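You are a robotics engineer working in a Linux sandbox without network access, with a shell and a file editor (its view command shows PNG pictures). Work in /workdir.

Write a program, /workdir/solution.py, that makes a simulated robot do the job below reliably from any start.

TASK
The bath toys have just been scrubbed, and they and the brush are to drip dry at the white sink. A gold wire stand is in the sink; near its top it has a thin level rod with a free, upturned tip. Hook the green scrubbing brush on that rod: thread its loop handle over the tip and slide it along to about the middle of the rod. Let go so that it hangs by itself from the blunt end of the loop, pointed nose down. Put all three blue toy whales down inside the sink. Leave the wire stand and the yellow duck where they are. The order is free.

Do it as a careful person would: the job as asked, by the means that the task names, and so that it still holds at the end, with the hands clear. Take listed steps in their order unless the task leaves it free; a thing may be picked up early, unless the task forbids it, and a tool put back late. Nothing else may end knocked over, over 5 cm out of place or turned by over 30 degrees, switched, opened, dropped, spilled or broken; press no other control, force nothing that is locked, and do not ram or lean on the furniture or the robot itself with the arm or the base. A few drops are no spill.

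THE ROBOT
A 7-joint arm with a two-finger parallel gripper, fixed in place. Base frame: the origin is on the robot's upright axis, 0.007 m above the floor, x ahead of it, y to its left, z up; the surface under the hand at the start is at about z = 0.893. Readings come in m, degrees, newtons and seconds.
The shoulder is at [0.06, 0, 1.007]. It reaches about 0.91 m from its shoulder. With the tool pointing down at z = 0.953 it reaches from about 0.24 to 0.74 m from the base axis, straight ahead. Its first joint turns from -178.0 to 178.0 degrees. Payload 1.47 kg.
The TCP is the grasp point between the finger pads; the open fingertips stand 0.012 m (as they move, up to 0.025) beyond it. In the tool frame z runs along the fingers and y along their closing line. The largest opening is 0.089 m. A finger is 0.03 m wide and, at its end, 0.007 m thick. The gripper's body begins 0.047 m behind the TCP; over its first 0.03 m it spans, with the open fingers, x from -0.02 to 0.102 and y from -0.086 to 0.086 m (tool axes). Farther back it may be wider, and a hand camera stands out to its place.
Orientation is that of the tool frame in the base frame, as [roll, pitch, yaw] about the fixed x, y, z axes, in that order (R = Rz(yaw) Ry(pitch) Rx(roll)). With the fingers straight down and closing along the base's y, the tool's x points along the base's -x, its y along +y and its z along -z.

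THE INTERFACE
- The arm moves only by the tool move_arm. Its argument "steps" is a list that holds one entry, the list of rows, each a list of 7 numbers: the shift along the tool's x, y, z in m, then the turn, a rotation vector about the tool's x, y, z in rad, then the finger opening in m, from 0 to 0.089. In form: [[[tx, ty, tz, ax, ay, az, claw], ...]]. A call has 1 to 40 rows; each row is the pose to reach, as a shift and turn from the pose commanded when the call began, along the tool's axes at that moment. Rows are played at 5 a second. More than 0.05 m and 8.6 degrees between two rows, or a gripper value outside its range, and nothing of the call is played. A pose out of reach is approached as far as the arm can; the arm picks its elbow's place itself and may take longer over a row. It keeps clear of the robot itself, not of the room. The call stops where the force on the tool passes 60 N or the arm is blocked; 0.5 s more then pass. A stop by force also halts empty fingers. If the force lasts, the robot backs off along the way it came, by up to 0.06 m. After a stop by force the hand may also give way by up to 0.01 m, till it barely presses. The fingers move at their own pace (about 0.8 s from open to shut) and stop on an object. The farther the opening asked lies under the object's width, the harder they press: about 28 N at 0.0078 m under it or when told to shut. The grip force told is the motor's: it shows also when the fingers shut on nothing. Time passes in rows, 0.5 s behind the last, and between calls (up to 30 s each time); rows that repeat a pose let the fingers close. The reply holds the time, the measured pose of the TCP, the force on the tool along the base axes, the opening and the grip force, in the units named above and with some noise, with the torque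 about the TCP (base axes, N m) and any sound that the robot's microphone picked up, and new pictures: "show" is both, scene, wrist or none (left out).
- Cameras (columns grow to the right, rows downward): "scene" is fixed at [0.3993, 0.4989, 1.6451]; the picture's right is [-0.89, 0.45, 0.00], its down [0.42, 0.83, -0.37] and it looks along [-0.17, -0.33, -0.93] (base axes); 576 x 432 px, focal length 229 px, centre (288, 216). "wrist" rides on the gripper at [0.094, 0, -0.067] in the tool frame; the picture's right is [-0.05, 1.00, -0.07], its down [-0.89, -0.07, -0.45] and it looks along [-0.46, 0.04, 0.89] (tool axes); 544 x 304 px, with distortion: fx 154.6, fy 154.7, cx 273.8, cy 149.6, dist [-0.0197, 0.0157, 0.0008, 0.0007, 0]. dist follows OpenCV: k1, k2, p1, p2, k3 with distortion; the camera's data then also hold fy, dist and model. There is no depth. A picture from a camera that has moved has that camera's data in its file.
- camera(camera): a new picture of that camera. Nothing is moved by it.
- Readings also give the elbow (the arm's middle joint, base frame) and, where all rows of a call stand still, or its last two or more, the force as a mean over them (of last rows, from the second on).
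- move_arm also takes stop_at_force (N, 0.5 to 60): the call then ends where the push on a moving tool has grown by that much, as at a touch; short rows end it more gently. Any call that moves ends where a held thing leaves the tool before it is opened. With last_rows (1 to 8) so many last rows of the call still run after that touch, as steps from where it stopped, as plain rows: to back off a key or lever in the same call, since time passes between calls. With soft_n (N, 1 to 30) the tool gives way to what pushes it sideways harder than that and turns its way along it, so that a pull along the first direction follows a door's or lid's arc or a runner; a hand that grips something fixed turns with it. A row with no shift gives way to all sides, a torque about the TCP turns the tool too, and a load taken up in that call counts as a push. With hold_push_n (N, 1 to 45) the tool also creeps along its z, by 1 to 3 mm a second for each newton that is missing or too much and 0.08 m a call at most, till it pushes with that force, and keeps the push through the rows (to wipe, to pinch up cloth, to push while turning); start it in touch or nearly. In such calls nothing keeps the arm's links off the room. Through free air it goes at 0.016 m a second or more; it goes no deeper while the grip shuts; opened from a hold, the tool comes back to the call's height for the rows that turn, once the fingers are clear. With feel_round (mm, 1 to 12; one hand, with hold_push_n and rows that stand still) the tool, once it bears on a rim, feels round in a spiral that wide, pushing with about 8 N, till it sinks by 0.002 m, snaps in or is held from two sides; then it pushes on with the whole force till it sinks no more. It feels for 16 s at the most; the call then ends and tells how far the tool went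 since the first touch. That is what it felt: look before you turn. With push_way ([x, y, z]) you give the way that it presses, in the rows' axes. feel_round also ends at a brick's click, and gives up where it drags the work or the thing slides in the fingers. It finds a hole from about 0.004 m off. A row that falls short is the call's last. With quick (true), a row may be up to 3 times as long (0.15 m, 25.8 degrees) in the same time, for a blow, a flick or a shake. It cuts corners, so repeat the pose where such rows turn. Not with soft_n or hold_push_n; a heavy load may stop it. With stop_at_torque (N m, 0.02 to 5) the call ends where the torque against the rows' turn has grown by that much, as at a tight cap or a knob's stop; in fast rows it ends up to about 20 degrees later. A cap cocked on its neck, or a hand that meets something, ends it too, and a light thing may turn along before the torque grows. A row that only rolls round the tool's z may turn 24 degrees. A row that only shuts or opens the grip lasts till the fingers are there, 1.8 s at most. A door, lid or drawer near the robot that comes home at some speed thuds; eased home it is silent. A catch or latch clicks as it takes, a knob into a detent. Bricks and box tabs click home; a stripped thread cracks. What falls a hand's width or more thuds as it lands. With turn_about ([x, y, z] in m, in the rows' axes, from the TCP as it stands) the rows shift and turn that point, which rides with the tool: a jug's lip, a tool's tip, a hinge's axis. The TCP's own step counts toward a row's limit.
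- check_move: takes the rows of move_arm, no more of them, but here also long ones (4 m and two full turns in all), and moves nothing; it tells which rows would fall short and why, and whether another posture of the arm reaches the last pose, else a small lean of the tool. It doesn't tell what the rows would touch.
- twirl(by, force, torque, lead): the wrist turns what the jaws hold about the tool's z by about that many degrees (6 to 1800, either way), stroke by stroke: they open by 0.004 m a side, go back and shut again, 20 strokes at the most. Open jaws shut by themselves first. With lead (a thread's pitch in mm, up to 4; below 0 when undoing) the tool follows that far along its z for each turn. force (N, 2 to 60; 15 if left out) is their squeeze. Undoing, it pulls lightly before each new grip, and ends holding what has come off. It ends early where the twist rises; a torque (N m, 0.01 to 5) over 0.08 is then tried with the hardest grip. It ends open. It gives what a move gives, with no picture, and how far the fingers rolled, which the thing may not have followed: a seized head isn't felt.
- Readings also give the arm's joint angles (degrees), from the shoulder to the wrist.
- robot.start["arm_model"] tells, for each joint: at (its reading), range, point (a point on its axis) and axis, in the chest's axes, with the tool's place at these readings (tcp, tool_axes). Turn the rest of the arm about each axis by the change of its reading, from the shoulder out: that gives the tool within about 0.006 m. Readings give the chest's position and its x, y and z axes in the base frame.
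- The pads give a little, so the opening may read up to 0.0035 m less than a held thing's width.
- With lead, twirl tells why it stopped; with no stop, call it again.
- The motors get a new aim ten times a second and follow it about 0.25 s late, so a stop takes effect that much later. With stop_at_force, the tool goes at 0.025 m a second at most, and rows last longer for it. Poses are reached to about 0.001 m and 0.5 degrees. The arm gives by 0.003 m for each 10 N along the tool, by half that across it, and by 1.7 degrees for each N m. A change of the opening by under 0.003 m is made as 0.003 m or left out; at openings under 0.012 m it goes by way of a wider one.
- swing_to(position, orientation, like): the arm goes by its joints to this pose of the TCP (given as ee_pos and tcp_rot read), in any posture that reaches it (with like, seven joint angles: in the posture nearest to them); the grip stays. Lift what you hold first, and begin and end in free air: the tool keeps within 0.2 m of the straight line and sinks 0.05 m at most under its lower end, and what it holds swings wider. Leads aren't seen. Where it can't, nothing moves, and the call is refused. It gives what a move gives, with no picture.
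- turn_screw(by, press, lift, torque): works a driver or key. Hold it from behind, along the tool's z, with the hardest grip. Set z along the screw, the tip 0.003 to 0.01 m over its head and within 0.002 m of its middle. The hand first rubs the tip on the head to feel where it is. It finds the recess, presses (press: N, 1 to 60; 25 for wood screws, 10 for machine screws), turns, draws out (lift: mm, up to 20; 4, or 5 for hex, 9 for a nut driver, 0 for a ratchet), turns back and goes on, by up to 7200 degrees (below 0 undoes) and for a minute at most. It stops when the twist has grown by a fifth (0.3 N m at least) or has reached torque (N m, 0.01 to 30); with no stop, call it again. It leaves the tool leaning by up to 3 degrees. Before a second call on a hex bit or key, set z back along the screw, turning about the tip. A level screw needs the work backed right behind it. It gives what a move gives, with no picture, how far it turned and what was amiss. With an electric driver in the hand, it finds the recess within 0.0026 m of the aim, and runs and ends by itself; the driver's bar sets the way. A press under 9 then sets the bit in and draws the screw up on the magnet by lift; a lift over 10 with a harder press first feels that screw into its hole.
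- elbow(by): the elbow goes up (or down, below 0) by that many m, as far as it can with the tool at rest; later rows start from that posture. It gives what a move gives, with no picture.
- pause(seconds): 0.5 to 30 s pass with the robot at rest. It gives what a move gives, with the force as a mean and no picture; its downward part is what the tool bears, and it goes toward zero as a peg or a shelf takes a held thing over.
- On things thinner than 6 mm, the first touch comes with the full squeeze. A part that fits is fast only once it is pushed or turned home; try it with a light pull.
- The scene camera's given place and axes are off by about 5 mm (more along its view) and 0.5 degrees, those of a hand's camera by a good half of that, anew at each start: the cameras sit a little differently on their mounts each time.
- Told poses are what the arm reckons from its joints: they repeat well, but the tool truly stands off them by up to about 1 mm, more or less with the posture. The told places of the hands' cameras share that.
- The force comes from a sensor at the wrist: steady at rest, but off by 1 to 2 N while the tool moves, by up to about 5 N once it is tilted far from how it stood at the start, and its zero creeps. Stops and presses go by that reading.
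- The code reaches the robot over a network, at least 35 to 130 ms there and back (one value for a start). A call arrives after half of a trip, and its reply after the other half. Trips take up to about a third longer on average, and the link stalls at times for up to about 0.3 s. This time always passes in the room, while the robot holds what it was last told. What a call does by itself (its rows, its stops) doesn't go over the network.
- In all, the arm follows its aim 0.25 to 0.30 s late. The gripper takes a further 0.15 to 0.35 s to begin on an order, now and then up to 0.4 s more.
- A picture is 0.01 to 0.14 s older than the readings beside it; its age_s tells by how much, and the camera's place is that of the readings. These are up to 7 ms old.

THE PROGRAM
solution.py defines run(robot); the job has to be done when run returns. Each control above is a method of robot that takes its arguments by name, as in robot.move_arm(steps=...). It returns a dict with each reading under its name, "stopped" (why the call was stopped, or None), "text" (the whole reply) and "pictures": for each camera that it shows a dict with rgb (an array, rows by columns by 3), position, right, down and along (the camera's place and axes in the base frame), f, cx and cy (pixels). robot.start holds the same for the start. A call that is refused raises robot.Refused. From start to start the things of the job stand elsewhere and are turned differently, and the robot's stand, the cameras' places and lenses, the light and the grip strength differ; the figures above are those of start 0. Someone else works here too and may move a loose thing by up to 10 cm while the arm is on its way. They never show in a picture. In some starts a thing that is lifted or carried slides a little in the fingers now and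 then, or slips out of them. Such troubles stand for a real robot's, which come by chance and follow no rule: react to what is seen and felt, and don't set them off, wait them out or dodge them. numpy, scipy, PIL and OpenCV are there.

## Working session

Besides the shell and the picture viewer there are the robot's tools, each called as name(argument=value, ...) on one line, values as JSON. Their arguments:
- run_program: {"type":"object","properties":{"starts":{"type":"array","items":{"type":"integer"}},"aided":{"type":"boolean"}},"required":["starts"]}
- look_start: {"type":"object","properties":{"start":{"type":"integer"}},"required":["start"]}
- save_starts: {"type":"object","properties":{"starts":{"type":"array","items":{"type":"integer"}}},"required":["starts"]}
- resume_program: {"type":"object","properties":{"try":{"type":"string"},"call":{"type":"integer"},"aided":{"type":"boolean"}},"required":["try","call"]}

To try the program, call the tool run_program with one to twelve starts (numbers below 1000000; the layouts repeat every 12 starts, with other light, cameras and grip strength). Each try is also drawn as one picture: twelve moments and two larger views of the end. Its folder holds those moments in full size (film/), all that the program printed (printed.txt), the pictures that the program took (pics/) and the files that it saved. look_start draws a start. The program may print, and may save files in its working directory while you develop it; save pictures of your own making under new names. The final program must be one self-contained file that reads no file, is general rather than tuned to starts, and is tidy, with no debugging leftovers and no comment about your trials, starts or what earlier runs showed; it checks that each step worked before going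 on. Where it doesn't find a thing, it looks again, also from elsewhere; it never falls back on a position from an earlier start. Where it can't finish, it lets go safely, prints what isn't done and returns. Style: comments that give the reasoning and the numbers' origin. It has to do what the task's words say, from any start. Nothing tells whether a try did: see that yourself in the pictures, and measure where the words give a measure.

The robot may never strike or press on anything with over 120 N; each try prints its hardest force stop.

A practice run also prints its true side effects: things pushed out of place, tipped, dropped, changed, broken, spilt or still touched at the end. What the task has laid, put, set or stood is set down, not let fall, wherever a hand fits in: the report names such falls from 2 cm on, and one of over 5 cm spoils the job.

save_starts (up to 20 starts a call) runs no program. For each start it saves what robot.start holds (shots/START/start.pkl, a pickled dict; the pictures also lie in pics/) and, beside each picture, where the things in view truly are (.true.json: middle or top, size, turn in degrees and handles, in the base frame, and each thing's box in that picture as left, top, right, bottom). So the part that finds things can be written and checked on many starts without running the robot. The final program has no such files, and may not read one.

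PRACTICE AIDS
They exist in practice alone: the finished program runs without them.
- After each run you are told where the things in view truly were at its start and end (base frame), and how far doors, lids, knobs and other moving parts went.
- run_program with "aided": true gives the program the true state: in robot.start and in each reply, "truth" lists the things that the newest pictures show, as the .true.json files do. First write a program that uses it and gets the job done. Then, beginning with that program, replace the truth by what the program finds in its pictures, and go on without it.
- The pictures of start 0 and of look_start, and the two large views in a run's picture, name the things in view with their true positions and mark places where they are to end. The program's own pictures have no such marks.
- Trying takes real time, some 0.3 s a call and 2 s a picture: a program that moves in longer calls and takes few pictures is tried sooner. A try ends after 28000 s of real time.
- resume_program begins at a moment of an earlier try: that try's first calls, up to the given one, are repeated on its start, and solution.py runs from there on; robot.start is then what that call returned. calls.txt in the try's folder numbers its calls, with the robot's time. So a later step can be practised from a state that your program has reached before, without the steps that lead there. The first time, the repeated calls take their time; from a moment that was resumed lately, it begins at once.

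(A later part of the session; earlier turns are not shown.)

```bash
cd /workdir && wc -l dev/parts/*.py && cat dev/build.sh
```

```text
   26 dev/parts/00_head.py
   36 dev/parts/05_sizes.py
   53 dev/parts/10_geometry.py
   85 dev/parts/12_shapes.py
  124 dev/parts/20_pictures.py
   89 dev/parts/30_room.py
  166 dev/parts/40_things.py
   56 dev/parts/42_stand.py
   89 dev/parts/44_clutter.py
   75 dev/parts/50_arm.py
  321 dev/parts/60_planning.py
   83 dev/parts/70_hand.py
  312 dev/parts/80_job.py
 1515 total
cd /workdir; python3 - <<'P'
import glob
open('solution.py','w').write('\n\n\n'.join(open(f).read().strip('\n') for f in sorted(glob.glob('dev/parts/*.py')))+'\n')
P
if [ -n "$1" ]; then cat dev/debug_tail.py >> solution.py; fi; if [ -n "$2" ]; then cat dev/$2_tail.py >> solution.py; fi
```

```bash
cd /workdir && cat dev/parts/80_job.py
```

```text
# ---------------------------------------------------------------- the job

class Job:
    """What is known of the place, and the steps of the work."""

    def __init__(self, robot):
        self.hand = Hand(robot)
        self.random = np.random.default_rng(0)
        self.room = self.stand = self.clutter = None
        self.waiting, self.done = [], []  # the things still to be moved, and those in their places
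        self.bathed = 0  # the whales that were set down and then seen in the sink
        self.load = None  # the thing in the fingers, posed in the tool frame
        self.troubles = []  # the poses of the things at which something went wrong

    # ------------------------------------------------------------ looking

    def outward_roll(self):
        """The nearer end of the wrist's roll, less 10 degrees: there the camera looks away from the robot."""
        return np.copysign(168 * DEG, self.hand.posture[6])

    def first_look(self):
        """Find the room from close to the robot's column, where nothing stands that high."""
        hand, arm = self.hand, self.hand.arm
        height = arm.shoulder[2] + 0.3  # about as high as the tool gets there while it points down
        hand.move(hand.pose.nudged((height - hand.pose.p[2]) * UP))
        roll, views = self.outward_roll(), []
        for bearings in ((65, 25, -15, -55), (-75, -35, 5, 45)):
            for bearing in bearings:
                hand.swing(lookout(arm, bearing * DEG, 0.34, height, 0, roll))
                views.append(hand.look())
            room, share = refine_room(views, find_room(views, WORKTOP))
            if share > 0.5:
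                self.room = room
                return views
        raise Setback("sink and counter are not found")

    def survey(self):
        """Look the whole place over, each time from other lookouts, and sort out what is where."""
        hand, first = self.hand, self.stand is None
        shift = self.random.uniform(-0.06, 0.06) if self.room else 0
        views = self.first_look() if first else []
        postures = survey_postures(hand.arm, self.room, self.outward_roll(), shift)
        if not first:
            self.travel(postures[0])
            hand.grip(WIDE_OPEN)
        for posture in postures:
            hand.swing(posture)
            views.append(hand.look())
        if first:
            hand.mount, hand.white = calibrate_mount(views), find_white(views, self.room)
            for view in views:
                view.calibrate(hand.mount, hand.white)
            self.room = refine_room(views, find_room(views, WORKTOP))[0]
        self.take_stock(views)

    def take_stock(self, views):
        """Find the stand, the things that are in their places, those that are not yet, and all the rest."""
        room = self.room
        over_counter = [v for v in views if room.inv(v.pose.p)[1] > 0.2]
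        over_sink = [v for v in views if abs(room.inv(v.pose.p)[1]) < 0.5]
        stand, share = refine_stand(over_sink, find_stand(over_sink, room))
        if share < 0.4:  # the wires hide one another, and some vanish against the wood
            raise Setback("the wire stand is not found")
        counter = room(level_grid((COUNTER_FRONT - 0.02, WALL), (COUNTER_END, 1.2), 0, 0.004))
        basin = room(level_grid(SINK_X, (-SINK_SIDE, SINK_SIDE), SINK_FLOOR, 0.004))
        hanging = matching([find_hanging(over_sink, stand)], FAIR)
        # From up here whales that touch in the sink merge into one; those set down were seen from near by.
        known = [t for t in self.done if t.kind is WHALES]
        bathing = max(matching(find_things(over_sink, WHALES, basin, 3), FAIR), known, key=len)
        whales = matching(find_things(over_counter, WHALES, counter, 3), GOOD)[:3 - self.bathed]
        self.done = hanging + bathing[:3 - len(whales)]
        # A brush that has slipped out may lie in the sink, or on its side.
        brushes = [found for seen, grid in ((over_counter, counter), (over_sink, basin)) if not hanging
                   for kind in (BRUSHES, FALLEN) for found in matching(find_things(seen, kind, grid, 1), GOOD)]
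        self.waiting = sorted(brushes, key=lambda t: -t.match)[:1] + whales
        self.stand = stand
        self.clutter = np.vstack([counter_clutter(views, room, self.waiting),
                                  sink_clutter(over_sink, room, stand, self.done + self.waiting)])

    def check_grip(self):
        if self.hand.shut:
            raise Setback(f"the {self.load.kind.name} has slipped out")

    def look_at_load(self, held):
        """See how the brush sits in the fingers that took it at `held`: it may have slid since."""
        view = self.hand.look()
        self.check_grip()
        pads = view.tool @ Pose((0, 0, BAR_DEPTH))
        brush = fit_outline([view], Thing(BRUSHES, view.tool @ held), GRIPPED, pads)
        if brush.match < GOOD:
            raise Setback("the brush does not sit in the fingers as it should")
        self.load.pose = view.tool.inv @ brush.pose
        return view

    @staticmethod
    def check_stand(view, stand):
        """The stand as this view shows it, which has to be where it was: it slides too easily to be felt.

        One view places the tip within 5 mm; about twice that is a shift.
        """
        seen, share = refine_stand([view], stand)
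        if share < 0.45 or np.linalg.norm((seen(ROD_TIP) - stand(ROD_TIP))[:2]) > 0.009:
            raise Setback("the wire stand is not where it was")
        return seen

    # ------------------------------------------------------------ moving

    def planner(self, but=None):
        solids = [t.bulk for t in self.waiting + self.done if t is not but]
        return Planner(self.hand.arm, self.room, self.clutter, [placed(self.stand, STAND), *solids], self.random)

    def travel(self, posture):
        """Go to a posture on a way that is nowhere tighter, by a touch, than at its ends."""
        hand, load, planner = self.hand, self.load, self.planner()
        balls = hand.arm.hand(hand.width)
        if load:
            balls = np.vstack([balls, load.bulk])
        for _ in range(3):
            route, risk = planner.route(hand.posture, posture, balls, load is not None)
            if risk < 1 + planner.risk(np.array([hand.posture, posture]), balls).max():
                break
        else:
            raise Setback("there is no free way for the arm")
        for node in route:
            hand.swing(node)

    def pick_up(self, plan, thing):
        """Come down on the thing in three steps, grip it and lift it."""
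        hand, kind = self.hand, thing.kind
        hand.grip(plan.opening)
        self.travel(plan.postures[-1])
        seen, grips = thing, [thing.pose.inv @ pose for pose in plan.way]

        def look_again(distance):
            guess = Thing(kind, Pose((*seen.pose.p[:2], thing.pose.p[2]), seen.pose.R), thing.scale)
            now = fit_resting([hand.look()], guess)
            if now.match < FAIR or not now.pose.near(seen.pose, distance, 2 * distance / kind.reach):
                raise Setback(f"the {kind.name} is not where it was")
            return now

        # Somebody may be moving it just now, so it is looked at before each step down and before the grip.
        # The distances are what two looks may differ by: more after the survey, and where fingers hide it.
        try:
            for grip, distance in zip(grips[::-1], (0.012, 0.005, 0.007)):
                seen = look_again(distance)
                if not hand.move(seen.pose @ grip, touch=5):
                    if not hand.pose.near(seen.pose @ grips[0], 0.007, np.inf):
                        raise Setback(f"the fingers met something beside the {kind.name}")
                    hand.move(hand.pose.nudged(0.004 * UP))  # the counter is a little higher than it was seen
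            look_again(0.009)
            hand.grip(0)
            if not kind.grip_widths[0] < hand.width < kind.grip_widths[1]:
                hand.grip(plan.opening)
                raise Setback(f"the fingers missed the {kind.name}")
            self.waiting.remove(thing)
            self.load = Thing(kind, grips[0].inv, thing.scale)
        finally:
            hand.move(seen.pose @ grips[-1], 0.08)
        self.check_grip()

    def lower(self, goal):
        """Let the load down until it bears on something near the goal; False if nothing is felt.

        The forces lie just over the 2 N by which the sensor errs while the tool moves.
        """
        margin = 0.012  # twice the error of a height seen
        felt = not (self.hand.move(goal.nudged(margin * UP), touch=3)
                    and self.hand.move(goal.nudged(-margin * UP), 0.007, touch=2.5))
        self.check_grip()
        return felt

    def let_go(self, opening):
        """Open the fingers; returns the thing as it was left."""
        hand, load = self.hand, self.load
        hand.grip(opening)
        self.load = None
        return Thing(load.kind, hand.pose @ load.pose, load.scale)

    def hang_up(self, plan):
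        """Thread the loop over the tip, slide it to the middle, rest it on the rod and let go.

        Before each step the brush is seen afresh. If anything is amiss, it is taken off the way it came.
        """
        hand, held, stand = self.hand, self.load.pose, self.stand
        *threading, middle, lowered, away = [pose @ held for pose in plan.way]
        self.travel(plan.postures[0])
        passed = []
        try:
            for brush in (*threading, middle):
                stand = self.check_stand(self.look_at_load(held), stand)
                if not hand.move(brush @ self.load.pose.inv, touch=3):
                    raise Setback("the brush caught on the stand")
                passed.append(hand.pose)
            self.look_at_load(held)
            if not self.lower(lowered @ self.load.pose.inv):
                raise Setback("the rod does not bear the brush")
        except Setback:
            for pose in passed[::-1]:
                hand.move(pose, 0.04)
            raise
        brush = self.let_go(plan.opening)
        hand.move(hand.pose.nudged(away.p - lowered.p), 0.06)
        brush = fit_outline([hand.look()], brush, HANGING)
        self.done.append(brush)
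        if brush.match < FAIR:
            raise Setback("the brush is not seen on the rod")

    def set_down(self, plan):
        """Take the whale down to the sink's floor, let go, see that it lies there and leave the sink."""
        hand = self.hand
        self.travel(plan.postures[-1])
        try:
            if not hand.move(plan.way[1]):
                raise Setback("the hand was stopped in the sink")
            self.check_grip()
            goal, spot = plan.way[0], self.room.inv @ plan.way[0] @ self.load.pose
            if spot.p[2] - depth_below(spot.R, WHALE) < SINK_FLOOR + 0.004:
                self.lower(goal)  # held by its flukes it tips rather than bears, so no touch is required
            else:  # the rim leaves the wrist no room for the last bit
                hand.move(goal, touch=3)
            whale = self.let_go(hand.width + 0.018)  # just clear of the fins: there is little room down there
            hand.move(plan.way[2], 0.08)
            whale = find_at([hand.look()], WHALES, (*whale.pose.p[:2], self.room.p[2] + SINK_FLOOR))
        finally:
            hand.move(plan.way[-1])
        if whale.match < FAIR:
            raise Setback("the whale is not seen where it was set down")
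        self.done.append(whale)
        self.bathed += 1

    def park(self, plan):
        """Set a fallen brush down and draw the fingers out. The next survey finds how it has come to rest."""
        hand = self.hand
        self.travel(plan.postures[-1])
        if not self.lower(plan.way[0]):
            hand.move(plan.way[-1])
            raise Setback("the counter does not bear the brush")
        self.waiting.append(self.let_go(plan.opening))
        hand.move(hand.pose.nudged(plan.way[1].p - plan.way[0].p), 0.04)
        hand.move(plan.way[2])

    def put_back(self, plan, thing):
        """Set the load down again where it was picked up or, with no way there, on whatever is under it."""
        hand = self.hand
        try:
            self.travel(plan.postures[-1])
            goal = thing.pose @ self.load.pose.inv
        except Setback:
            self.check_grip()
            goal = Pose((*hand.pose.p[:2], self.room.p[2] + SINK_FLOOR), hand.pose.R)
        over = hand.pose
        try:
            self.lower(goal)
            self.waiting.append(self.let_go(plan.opening))
        finally:
            hand.move(over, 0.08)

    def deliver(self, thing):
        """Take a thing to its place. After a setback the hand is empty again."""
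        planner = self.planner(but=thing)
        if thing.kind is BRUSHES:
            leave, (taking, leaving) = self.hang_up, plan_brush(planner, thing, self.stand)
        elif thing.kind is FALLEN:
            leave, (taking, leaving) = self.park, plan_fallen(planner, thing)
        else:
            leave, (taking, leaving) = self.set_down, plan_whale(planner, thing)
        try:
            if not (taking.cost < 8 and leaving.cost < 15):  # more than the oversize of hull and balls explains
                raise Setback(f"there is no room to move the {thing.kind.name}")
            self.pick_up(taking, thing)
            leave(leaving)
        except Setback:
            self.troubles.append(thing.pose)
            if self.load:
                self.hand.grip(0)  # fingers that have just lost their load are still closing
                self.check_grip()
                self.put_back(taking, thing)
            raise
        finally:
            self.load = None

    def agenda(self):
        """The brush first, while nothing lies under the rod, then the nearest whale; what gave trouble, last."""
        return sorted(self.waiting, key=lambda t: (
            sum(t.pose.near(pose, 0.02, np.inf) for pose in self.troubles), t.kind is WHALES,
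            np.linalg.norm(t.pose.p - self.hand.arm.shoulder)))

    def undone(self):
        """What is left of the job, in words."""
        hangs = any(t.kind is BRUSHES and abs(self.stand.inv(t.pose(BAR))[0]) < ROD_MIDDLE for t in self.done)
        whales = sum(t.kind is WHALES for t in self.done)
        return (["the brush does not hang at the middle of the rod"] * (not hangs)
                + [f"the sink is seen to hold {whales} of the 3 whales"] * (whales < 3))


def run(robot):
    job, fruitless = Job(robot), 0
    for rounds_left in range(11, -1, -1):  # about three attempts for each of the four things
        try:
            fruitless += 1
            job.survey()  # the last survey is the check of the whole job, and leaves the hand clear
            if not job.undone():
                print("The brush hangs on the rod and the whales are in the sink.")
                return
            for thing in job.agenda() if rounds_left else []:
                fruitless = 0
                job.deliver(thing)
        except Setback as setback:
            print(f"Looking again: {setback}.")
        if fruitless == 3:  # three surveys running have found nothing to work on
            break
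    print(f"Not done: {' and '.join(job.undone()) or 'the last check'}.")
```

```bash
cd /workdir && for f in 00_head 05_sizes 10_geometry 12_shapes 20_pictures 30_room; do cat dev/parts/$f.py; echo; done
```

```text
"""Hang the scrubbing brush on the wire stand and set the three whales in the sink.

The wrist camera looks the place over from two rows of lookouts. There is no depth, so known
shapes are fitted to many pictures at once: the counter's and the sink's edges, the stand's wires,
and the coloured outlines of brush and whales. All else that stands about is carved out of the
same pictures as an obstacle.

The robot does not keep clear of the room by itself, so every grip, posture and way is chosen on a
model of the whole arm. Each step is checked by sight or by touch. After a setback the hand puts
back what it holds and the place is looked over again; the same look ends the job.

Lengths are in metres and angles in radians unless a name says otherwise.
"""
from functools import partial
from typing import NamedTuple

import cv2
import numpy as np
from scipy import ndimage
from scipy.optimize import least_squares
from scipy.sparse.csgraph import dijkstra
from scipy.spatial import cKDTree
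from scipy.spatial.transform import Rotation

UP = np.array([0.0, 0.0, 1.0])
DEG = np.pi / 180

# ---------------------------------------------------------------- shapes
# All sizes were measured by triangulation in wrist pictures. They give shapes only:
# where each thing stands is found anew.

# Room frame: the origin is over the middle of the sink unit, level with the counter;
# x points to the wall and y along the counter that the things lie on.
COUNTER_FRONT, COUNTER_END, WALL = -0.364, 0.295, 0.295
WORKTOP = 0.9  # the usual height of a counter: only the first guess of the fit
RIM, SINK_FLOOR = -0.04, -0.35
ROOM_EDGES = [
    [(COUNTER_FRONT, 0.31, 0), (COUNTER_FRONT, 0.65, 0)],
    [(COUNTER_FRONT, 0.65, 0), (COUNTER_FRONT, 1.10, 0)],
    [(-0.35, COUNTER_END, 0), (-0.10, COUNTER_END, 0)],
    [(-0.10, COUNTER_END, 0), (0.25, COUNTER_END, 0)],
    [(-0.307, -0.24, RIM), (-0.307, 0.22, RIM)],  # the rim's front
    [(-0.27, -0.28, RIM), (0.15, -0.28, RIM)],  # the rim's far side
    [(-0.322, -0.60, 0), (-0.322, -0.31, 0)],  # the front of the counter beyond the sink
]
TALLEST = 0.26  # a large bottle
SINK_X, SINK_SIDE = (-0.275, 0.155), 0.25  # the basin's inside
DRAIN = np.array([[-0.025, 0, SINK_FLOOR - 0.02, 0.058]])  # a ball that covers it
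FURNITURE = np.array([  # boxes: x, y and z from and to
    [(COUNTER_FRONT, 1), (COUNTER_END, 2), (-1, 0)],
    [(-0.322, 1), (-2, -0.29), (-1, 0.005)],  # the counter beyond the sink
    [(-0.322, 1), (-2, -0.34), (-1, TALLEST)],  # and whatever may stand on it
    [(-0.307, -0.277), (-0.3, 0.3), (-1, RIM)],  # the sink's four walls and its floor
    [(SINK_X[1], 1), (-0.3, 0.3), (-1, RIM)],
    [(-0.307, 1), (SINK_SIDE, 0.4), (-1, RIM)],
    [(-0.307, 1), (-0.4, -SINK_SIDE), (-1, RIM)],
    [(-0.307, 1), (-0.3, 0.3), (-1, SINK_FLOOR)],
    [(0.03, 1), (-0.04, 0.04), (0.17, 0.33)],  # the tap's spout
    [(0.15, 1), (-0.12, 0.12), (-1, 0.2)],  # and its handles
    [(WALL, 1), (-2, 2), (-1, 2)],
    [(0.17, 1), (-2, 2), (0.24, 2)],  # the window sill
    [(0.04, 1), (0.8, 2), (0.45, 2)],  # the wall shelf
])

# ---------------------------------------------------------------- geometry

def turn(axis, angle):
    """Rotation matrix (or matrices) about a coordinate axis."""
    return Rotation.from_rotvec(np.multiply.outer(angle, np.eye(3)["xyz".index(axis)])).as_matrix()


def unit(v):
    return v / np.linalg.norm(v, axis=-1, keepdims=True)


def along_line(corners, step):
    """Points about `step` apart on the line through the corners (of any dimension)."""
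    corners = np.asarray(corners, float)
    way = np.r_[0, np.cumsum(np.linalg.norm(np.diff(corners[:, :3], axis=0), axis=1))]
    at = np.linspace(0, way[-1], int(np.ceil(way[-1] / step)) + 1)
    return np.column_stack([np.interp(at, way, column) for column in corners.T])


class Pose:
    """A frame, or a batch of frames: origin p and axes R (columns) in the parent frame."""

    def __init__(self, p=(0, 0, 0), R=np.eye(3)):
        self.p, self.R = np.array(p, float), np.array(R, float)

    def __call__(self, points):
        if self.R.ndim == 2:
            return np.asarray(points, float) @ self.R.T + self.p
        return np.einsum("...ij,...j", self.R, points) + self.p

    def __matmul__(self, other):
        return Pose(self(other.p), self.R @ other.R)

    def __getitem__(self, index):
        return Pose(self.p[index] if self.p.ndim > 1 else self.p, self.R[index] if self.R.ndim > 2 else self.R)

    @property
    def inv(self):
        back = Pose(R=np.swapaxes(self.R, -1, -2))
        return Pose(back(-self.p), back.R)

    def nudged(self, shift, rotvec=(0, 0, 0)):
        """This frame shifted and turned about its own origin, along the parent's axes."""
        return Pose(self.p + shift, Rotation.from_rotvec(rotvec).as_matrix() @ self.R)

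    def near(self, other, distance, angle):
        return (np.linalg.norm(self.p - other.p) < distance
                and Rotation.from_matrix(self.R.T @ other.R).magnitude() < angle)


def heading(pose):
    """The bearing of the frame's x axis."""
    return np.arctan2(pose.R[1, 0], pose.R[0, 0])

# ---------------------------------------------------------------- the things
# Solids are unions of balls: rows of (x, y, z, radius).

def chain(step, *corners):
    """Balls about `step` apart that lead through the given ones."""
    return along_line(corners, step)


def mirrored(balls):
    return np.vstack([balls, balls * [1, -1, 1, 1]])


def placed(pose, balls, scale=1.0):
    """The balls of a frame, in its parent frame."""
    return np.column_stack([pose(balls[:, :3] * scale), balls[:, 3] * scale])


def depth_below(R, balls):
    """How far the solid reaches below its origin when it is turned so."""
    return np.max(balls[:, 3] - R[..., 2, :] @ balls[:, :3].T, axis=-1)


# Whale frame: the origin is the middle of the egg-shaped body, x points to the tail.
WHALE_REST = 0.020  # height of that origin over what the whale stands on
WHALE = np.vstack([
    chain(0.0035, (-0.014, 0, 0, 0.0165), (-0.007, 0, 0, 0.021), (0, 0, 0, 0.0222),
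          (0.007, 0, 0, 0.021), (0.014, 0, 0, 0.0165)),
    chain(0.004, (0.025, 0, 0.004, 0.009), (0.035, 0, 0.014, 0.006), (0.038, 0, 0.022, 0.005)),
    chain(0.004, (0.039, -0.009, 0.025, 0.0045), (0.039, 0.009, 0.025, 0.0045)),
    mirrored(np.array([[-0.003, 0.02, -0.006, 0.0055]])),
])
FLUKES = np.array([0.039, 0, 0.025])  # the middle of the raised tail fin

# Brush frame: the origin is under its middle, at the bristles' ends; x points to the nose.
# Only the green parts are modelled. The loop's hole spans x -0.056..0.044, z 0.037..0.068.
BRUSH_OUTLINE = [(-0.0755, 0.012), (-0.069, 0.018), (0.041, 0.0255), (0.053, 0.022), (0.066, 0.012),
                 (0.076, 0)]
BRUSH = np.vstack(
    [chain(0.007, *[(x, y * part, 0.0315, 0.0055) for x, y in BRUSH_OUTLINE])
     for part in np.linspace(-1, 1, 7)]
    + [mirrored(chain(0.006, *[(x, 0.0045, z, 0.008) for x, z in [
        (-0.064, 0.04), (-0.064, 0.064), (-0.054, 0.075), (0.034, 0.076), (0.048, 0.066), (0.055, 0.04)]]))])
BRISTLES = mirrored(chain(0.014, (-0.066, 0.01, 0.015, 0.016), (0.04, 0.017, 0.015, 0.016),
                          (0.066, 0, 0.015, 0.016)))
PLATE = 0.026, 0.037  # z of its faces; the bristles stand on the first
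BAR = np.array([0.003, 0, 0.076])  # the middle of the loop's bar
BAR_DEPTH = 0.013  # it is held so far beyond the TCP, which keeps the fingertips out of the rod's way
LOOP_END = -0.0525  # x of the rod's axis when the blunt end rests on it
LOOP_MIDDLE = -0.022  # and while it is threaded, which leaves 14 mm over the upturned tip

# Stand frame: the origin is the middle of the rod, x runs from its tip to its root.
ROD_HEIGHT = 0.185  # over the counter
ROD_TIP = np.array([-0.068, 0, 0.016])
ROD_MIDDLE = 0.025  # the middle third of its length, and the error of seeing it
HEXAGON = [(0.078 * np.sin(a), 0.078 * np.cos(a) - 0.02, -0.201) for a in np.arange(7) * 60 * DEG]
STAND_WIRES = [
    [(-0.058, 0, 0), (0.071, 0, 0)],
    [(0.073, 0, 0), (0.073, 0, 0.030)],
    [(0.073, 0, 0.030), (0.035, -0.088, 0.030)],
    [(0.035, -0.088, 0.030), (-0.035, -0.088, 0.030)],
    *[[(x, -0.088, -0.201), (x, -0.088, 0.076)] for x in (-0.035, 0.035)],
    *[[(x, -0.088, 0.076), (0, -0.088, 0.113)] for x in (-0.035, 0.035)],
    *zip(HEXAGON, HEXAGON[1:]),
]
# As an obstacle, the basket under the hexagon is a stack of hexagons.
STAND = np.vstack([chain(0.007, (*a, 0.003), (*b, 0.003)) for a, b in STAND_WIRES + [(ROD_TIP, (-0.058, 0, 0))]]
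                  + [chain(0.013, *[(x, y, z, 0.003) for x, y, _ in HEXAGON]) for z in np.arange(-0.53, -0.21, 0.02)])
BASKET = chain(0.03, (0, -0.02, -0.24, 0.08), (0, -0.02, -0.535, 0.08))

# The arm's links, from their outlines in the scene camera. A row names two joints (0 to 6), then
# a ball's offset from the first (along its axis, along the other's, and across both) and its radius.
LINKS = np.array(
    [(2, 3, ahead, aside, 0, 0.052) for ahead, aside in ((-0.11, 0), (-0.06, 0.02))]
    + [(3, 4, ahead, 0, 0, 0.05) for ahead in (0.03, -0.015, -0.06)]
    + [(4, 3, ahead, aside, 0, 0.044) for ahead, aside in (
        (-0.3, -0.06), (-0.26, -0.05), (-0.23, -0.03), (-0.22, 0), (-0.185, 0), (-0.15, 0))]
    + [(4, 5, ahead, aside, 0, 0.037 if aside < -0.04 else 0.041) for ahead, aside in (
        (-0.115, -0.022), (-0.075, -0.044), (-0.038, -0.05), (0, -0.05), (0, -0.015), (0, 0.02))]
    + [(6, 5, ahead, 0, across, 0.042) for ahead, across in ((-0.1, -0.035), (-0.1, 0), (-0.06, 0), (-0.02, 0))])
LEVERS = np.array([0.7, 0.7, 0.5, 0.5, 0.3, 0.3, 0.12])  # about how far each joint swings the hand
STRAIGHT_ELBOW = 31 * DEG  # the arm is at full stretch where the fourth joint reads 23 degrees
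# The robot's own column and its camera mast, in the base frame.
PEDESTAL = np.vstack([chain(0.04, (0.06, 0, 0.7, 0.065), (0.06, 0, 1.0, 0.075)),
                      chain(0.02, (-0.105, 0.174, 0.7, 0.025), (-0.105, 0.174, 1.5, 0.025)),
                      (-0.067, 0.156, 1.536, 0.08)])

# ---------------------------------------------------------------- pictures

def fingertip(opening):
    """How far the fingertips stand beyond the TCP: 12 mm when open, 25 mm when shut."""
    return np.interp(opening, [0.03, 0.05, 0.07, 0.089], [0.025, 0.023, 0.019, 0.012])


class View:
    """A wrist picture freed of lens distortion, with the hand's own parts masked out."""

    def __init__(self, picture, tool, opening, mount, white):
        f = picture["f"]
        self.K = np.array([[f, 0, picture["cx"]], [0, picture.get("fy", f), picture["cy"]], [0, 0, 1]])
        self.size = picture["rgb"].shape[1::-1]
        maps = cv2.initUndistortRectifyMap(self.K, np.array(picture.get("dist", np.zeros(5)), float),
                                           None, self.K, self.size, cv2.CV_32FC1)
        rgb = np.ascontiguousarray(picture["rgb"], np.uint8)
        self.rgb = cv2.remap(rgb, *maps, cv2.INTER_CUBIC, borderMode=cv2.BORDER_REPLICATE)
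        self.told = Pose(picture["position"],
                         np.column_stack([picture[k] for k in ("right", "down", "along")]))
        self.tool = tool
        self.calibrate(mount, white)
        self.valid = cv2.remap(np.ones(rgb.shape[:2], np.uint8), *maps, cv2.INTER_NEAREST)
        self.valid[[0, -1]] = self.valid[:, [0, -1]] = 0
        self._mask_hand(opening)

    def calibrate(self, mount, white):
        """Take on the camera's offset from its told place and the colour that white has in it."""
        self.pose, self.white = self.told @ mount, white
        self._masks, self._outlines = {}, {}

    def _mask_hand(self, opening):
        # Each part is the hull of rectangles (half depth, y from, y to, z), 2 mm oversize.
        y, z = opening / 2 - 0.002, fingertip(opening) + 0.002
        pad = [(0.017, y, y + 0.012, z), (0.017, y, y + 0.018, z - 0.055)]
        link = [(0.017, y, y + 0.02, z - 0.04), (0.019, y / 2, y + 0.046, -0.045)]
        body = [(0.04, 0, 0.045, -0.046), (0.04, 0, 0.07, -0.055)]
        for part in (pad, link, body):
            for side in (-1, 1):
                corners = [(sign * x, side * edge, depth) for x, near, far, depth in part
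                           for sign in (-1, 1) for edge in (near, far)]
                outline = cv2.convexHull(self.project(self.tool(corners)).astype(np.int32))
                cv2.fillConvexPoly(self.valid, outline, 0)

    def project(self, points):
        """Pixel (column, row) of base-frame points; what is behind the camera lands far outside."""
        c = self.pose.inv(points)
        return c[..., :2] / np.maximum(c[..., 2:], 1e-3) * self.K[[0, 1], [0, 1]] + self.K[:2, 2]

    def rays(self, pixels):
        """Unit directions, in the base frame, through these pixels."""
        flat = (np.asarray(pixels, float) - self.K[:2, 2]) / self.K[[0, 1], [0, 1]]
        return unit(np.concatenate([flat, np.ones_like(flat[..., :1])], axis=-1)) @ self.pose.R.T

    def sample(self, image, pixels):
        """The image at a 2-D array of pixels, and whether the room is seen there."""
        pixels = np.clip(pixels, -9, 9999).astype(np.float32)
        return (cv2.remap(image, pixels, None, cv2.INTER_LINEAR),
                cv2.remap(self.valid, pixels, None, cv2.INTER_NEAREST) > 0)

    def mask(self, colour):
        """Where the picture is "blue" or "green", by ratios of the channels, which shade leaves alone."""
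        if colour not in self._masks:
            rgb = cv2.GaussianBlur(self.rgb.astype(np.float32), (0, 0), 0.6)
            cast = np.clip((255 - rgb.min(axis=2, keepdims=True)) / 30, 0, 1)  # glare has no cast
            red, green, blue = np.log(rgb / self.white ** cast + 10).transpose(2, 0, 1)
            # The limits lie half way from wood and sink (0) to the palest whale and to the brush,
            # which is paler and bluer where it gleams in the window's light.
            if colour == "blue":
                coloured = (blue - red > 0.11) & (blue - green > -0.15)
            else:
                gleam = np.interp(rgb[..., 1], (150, 210), (0, 1))
                coloured = (green - red > 0.17 - 0.11 * gleam) & (green - blue > 0.17 - 0.15 * gleam)
            self._masks[colour] = np.uint8(255) * coloured
        return self._masks[colour]

    def outline(self, colour):
        """The colour's edges, but for where hand or frame cut it: rows (origin, ray, outward way)."""
        if colour not in self._outlines:
            inside, seen = self.mask(colour) > 0, self.valid > 0
            down = np.argwhere((inside[1:] != inside[:-1]) & seen[1:] & seen[:-1]) + [0.5, 0]
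            right = np.argwhere((inside[:, 1:] != inside[:, :-1]) & seen[:, 1:] & seen[:, :-1]) + [0, 0.5]
            edges = np.vstack([down, right])
            rise = np.gradient(cv2.GaussianBlur(inside.astype(np.float32), (0, 0), 1.2))
            inward = np.column_stack([ndimage.map_coordinates(r, edges.T, order=1) for r in rise]) + 1e-6
            rays = self.rays(edges[:, ::-1])
            outward = unit(rays - self.rays((edges + inward)[:, ::-1]))
            self._outlines[colour] = np.stack([np.broadcast_to(self.pose.p, rays.shape), rays, outward], axis=1)
        return self._outlines[colour]


def calibrate_mount(views):
    """The camera's offset from its told place, from features that two pictures share.

    The two rays to one feature have to meet; the offset that makes them do so is kept
    near zero by the told tolerance (3 mm, 0.3 degrees).
    """
    sift, matcher = cv2.SIFT_create(contrastThreshold=0.02), cv2.BFMatcher()
    found = [sift.detectAndCompute(cv2.cvtColor(v.rgb, cv2.COLOR_RGB2GRAY),
                                   cv2.erode(v.valid, np.ones((9, 9)))) for v in views]
    pairs = []
    for i, (points_a, words_a) in enumerate(found):
        for j, (points_b, words_b) in enumerate(found[:i]):
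            a, b = views[i], views[j]
            if min(len(points_a), len(points_b)) < 2 or not 0.05 < np.linalg.norm(a.pose.p - b.pose.p) < 0.4:
                continue
            good = [m for m, n in matcher.knnMatch(words_a, words_b, k=2) if m.distance < 0.7 * n.distance]
            if good:
                pairs.append((a.told, a.rays([points_a[m.queryIdx].pt for m in good]) @ a.pose.R,
                              b.told, b.rays([points_b[m.trainIdx].pt for m in good]) @ b.pose.R))

    def mount(x):
        return Pose().nudged(0.003 * x[:3], 0.3 * DEG * x[3:])

    def misses(x):
        out = [x]
        for a, rays_a, b, rays_b in pairs:
            a, b = a @ mount(x), b @ mount(x)
            rays_a, rays_b, base = rays_a @ a.R.T, rays_b @ b.R.T, unit(b.p - a.p)
            miss = np.sum(unit(np.cross(base, rays_a)) * rays_b, axis=1) / 0.003  # half a pixel
            out.append(0.5 * miss / np.sqrt(1 + miss ** 2 / 9))  # a wrong match counts little
        return np.concatenate(out)

    return mount(least_squares(misses, np.zeros(6), max_nfev=30).x)

# ---------------------------------------------------------------- the room

def find_room(views, height):
    """The room frame, from the straight edges of the counters and of the sink's rim."""
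    cell = 0.01
    ticks = np.arange(-1.5, 1.5, cell)
    grid = np.stack(np.meshgrid(ticks, ticks, [height], indexing="ij"), axis=-1)[:, :, 0]
    samples = [v.sample(cv2.GaussianBlur(v.rgb, (0, 0), 1), v.project(grid)) for v in views]
    count = sum(seen.astype(np.float32) for _, seen in samples)
    plan = sum(np.log(rgb + np.float32(20)) * seen[..., None] for rgb, seen in samples)
    plan /= np.where(count > 0, count, np.nan)[..., None]

    # Try every heading and place on this plan view. An edge scores by its mean colour step,
    # in which grain and tiles cancel out.
    best, middle = (-1, None), len(ticks) // 2
    for yaw in np.arange(-70, 70.1, 1.0):
        spin = cv2.getRotationMatrix2D((middle, middle), -yaw, 1)
        turned = cv2.warpAffine(plan, spin, plan.shape[:2], borderValue=(np.nan,) * 3)
        steps = [np.nan_to_num(np.gradient(turned, axis=k)) for k in (0, 1)]
        score = 0
        for a, b in np.array(ROOM_EDGES)[:, :, :2] / cell:
            span = np.maximum(np.abs(b - a), 2).astype(int)
            step = np.linalg.norm(cv2.blur(steps[np.argmin(span)], tuple(span[::-1])), axis=2)
            score = score + np.roll(np.sqrt(step), -np.round((a + b) / 2).astype(int), (0, 1))
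        score = score * np.outer((ticks > 0.45) & (ticks < 1.0), np.abs(ticks) < 0.9)  # within reach
        i, j = np.unravel_index(np.argmax(score), score.shape)
        if score[i, j] > best[0]:
            best = score[i, j], Pose(R=turn("z", yaw * DEG)) @ Pose((ticks[i], ticks[j], height))
    return best[1]


def fit_lines(views, images, pose, lines, response, reaches, level=False):
    """Shift an upright frame (if `level`, at its height) and turn it about z until its lines lie on the pictures'.

    `response` rates colour profiles taken across a line; each round searches that many pixels
    of `reaches` to either side. Returns the frame and the share of the lines found in place.
    """
    dots = [along_line(line, 0.012)[1:-1] for line in lines]
    ahead = np.concatenate([d + 0.001 * unit(np.subtract(b, a)) for d, (a, b) in zip(dots, lines)])
    dots = np.concatenate(dots)
    share, shift = 0.0, np.array([0.01, 0.01, 0 if level else 0.01])
    for reach in reaches:
        offsets = np.arange(-reach - 5, reach + 5.1, 0.5)
        found = []
        for view, image in zip(views, images):
            pixels = view.project(pose(dots))
            across = unit(view.project(pose(ahead)) - pixels + 1e-9)[:, ::-1] * [1, -1]
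            profile, seen = view.sample(image, pixels[:, None] + offsets[:, None] * across[:, None])
            rating = response(profile.astype(np.float32))
            rating = rating * (np.abs(offsets) <= reach) * (1 - 0.4 * (offsets / reach) ** 2)
            keep = seen.all(axis=1) & (rating.max(axis=1) > 0)
            hits = pixels + offsets[rating.argmax(axis=1), None] * across
            found.append((view, dots[keep], hits[keep], across[keep]))

        def misses(x):
            moved = pose.nudged(shift * x[:3], 0.05 * x[3] * UP)
            return np.concatenate([np.sum((view.project(moved(d)) - hits) * across, axis=1)
                                   for view, d, hits, across in found] + [0.5 * x])

        fit = least_squares(misses, np.zeros(4), loss="cauchy", f_scale=max(0.7, reach / 4))
        pose = pose.nudged(shift * fit.x[:3], 0.05 * fit.x[3] * UP)
        share = np.sum(np.abs(fit.fun[:-4]) < 1) / max(len(fit.fun) - 4, 30)
    return pose, share


def edge_response(profile):
    return np.linalg.norm(ndimage.gaussian_filter1d(np.log(profile + 20), 1.5, axis=1, order=1), axis=2)


def refine_room(views, room):
    """The best of several fits, as the rim's and the counter's edges run close beside each other."""
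    guesses = [room @ Pose((0, y, z)) for y in (-0.012, 0, 0.012) for z in (-0.012, 0, 0.012)]
    fits = [fit_lines(views, [v.rgb for v in views], guess, ROOM_EDGES, edge_response, reaches)
            for guess, reaches in [(room, (8, 5, 3, 3))] + [(guess, (4, 3, 2)) for guess in guesses]]
    return max(fits, key=lambda fit: fit[1])


def level_grid(xs, ys, z, cell):
    """Points of a level rectangle, as a 2-D array of points."""
    return np.stack(np.meshgrid(np.arange(*xs, cell), np.arange(*ys, cell), [z], indexing="ij"), axis=-1)[:, :, 0]


def find_white(views, room):
    """The camera's colour cast, read off the white sink."""
    floor = room(level_grid((-0.2, 0.1), (-0.2, 0.2), SINK_FLOOR, 0.02))
    samples = [v.sample(v.rgb, v.project(floor)) for v in views if abs(room.inv(v.pose.p)[1]) < 0.4]
    colours = np.concatenate([rgb[seen] for rgb, seen in samples] + [[[128] * 3]]) + 1.0
    colours = colours[colours.max(axis=1) < 250]
    return np.median(colours / colours.mean(axis=1, keepdims=True), axis=0).astype(np.float32)
```

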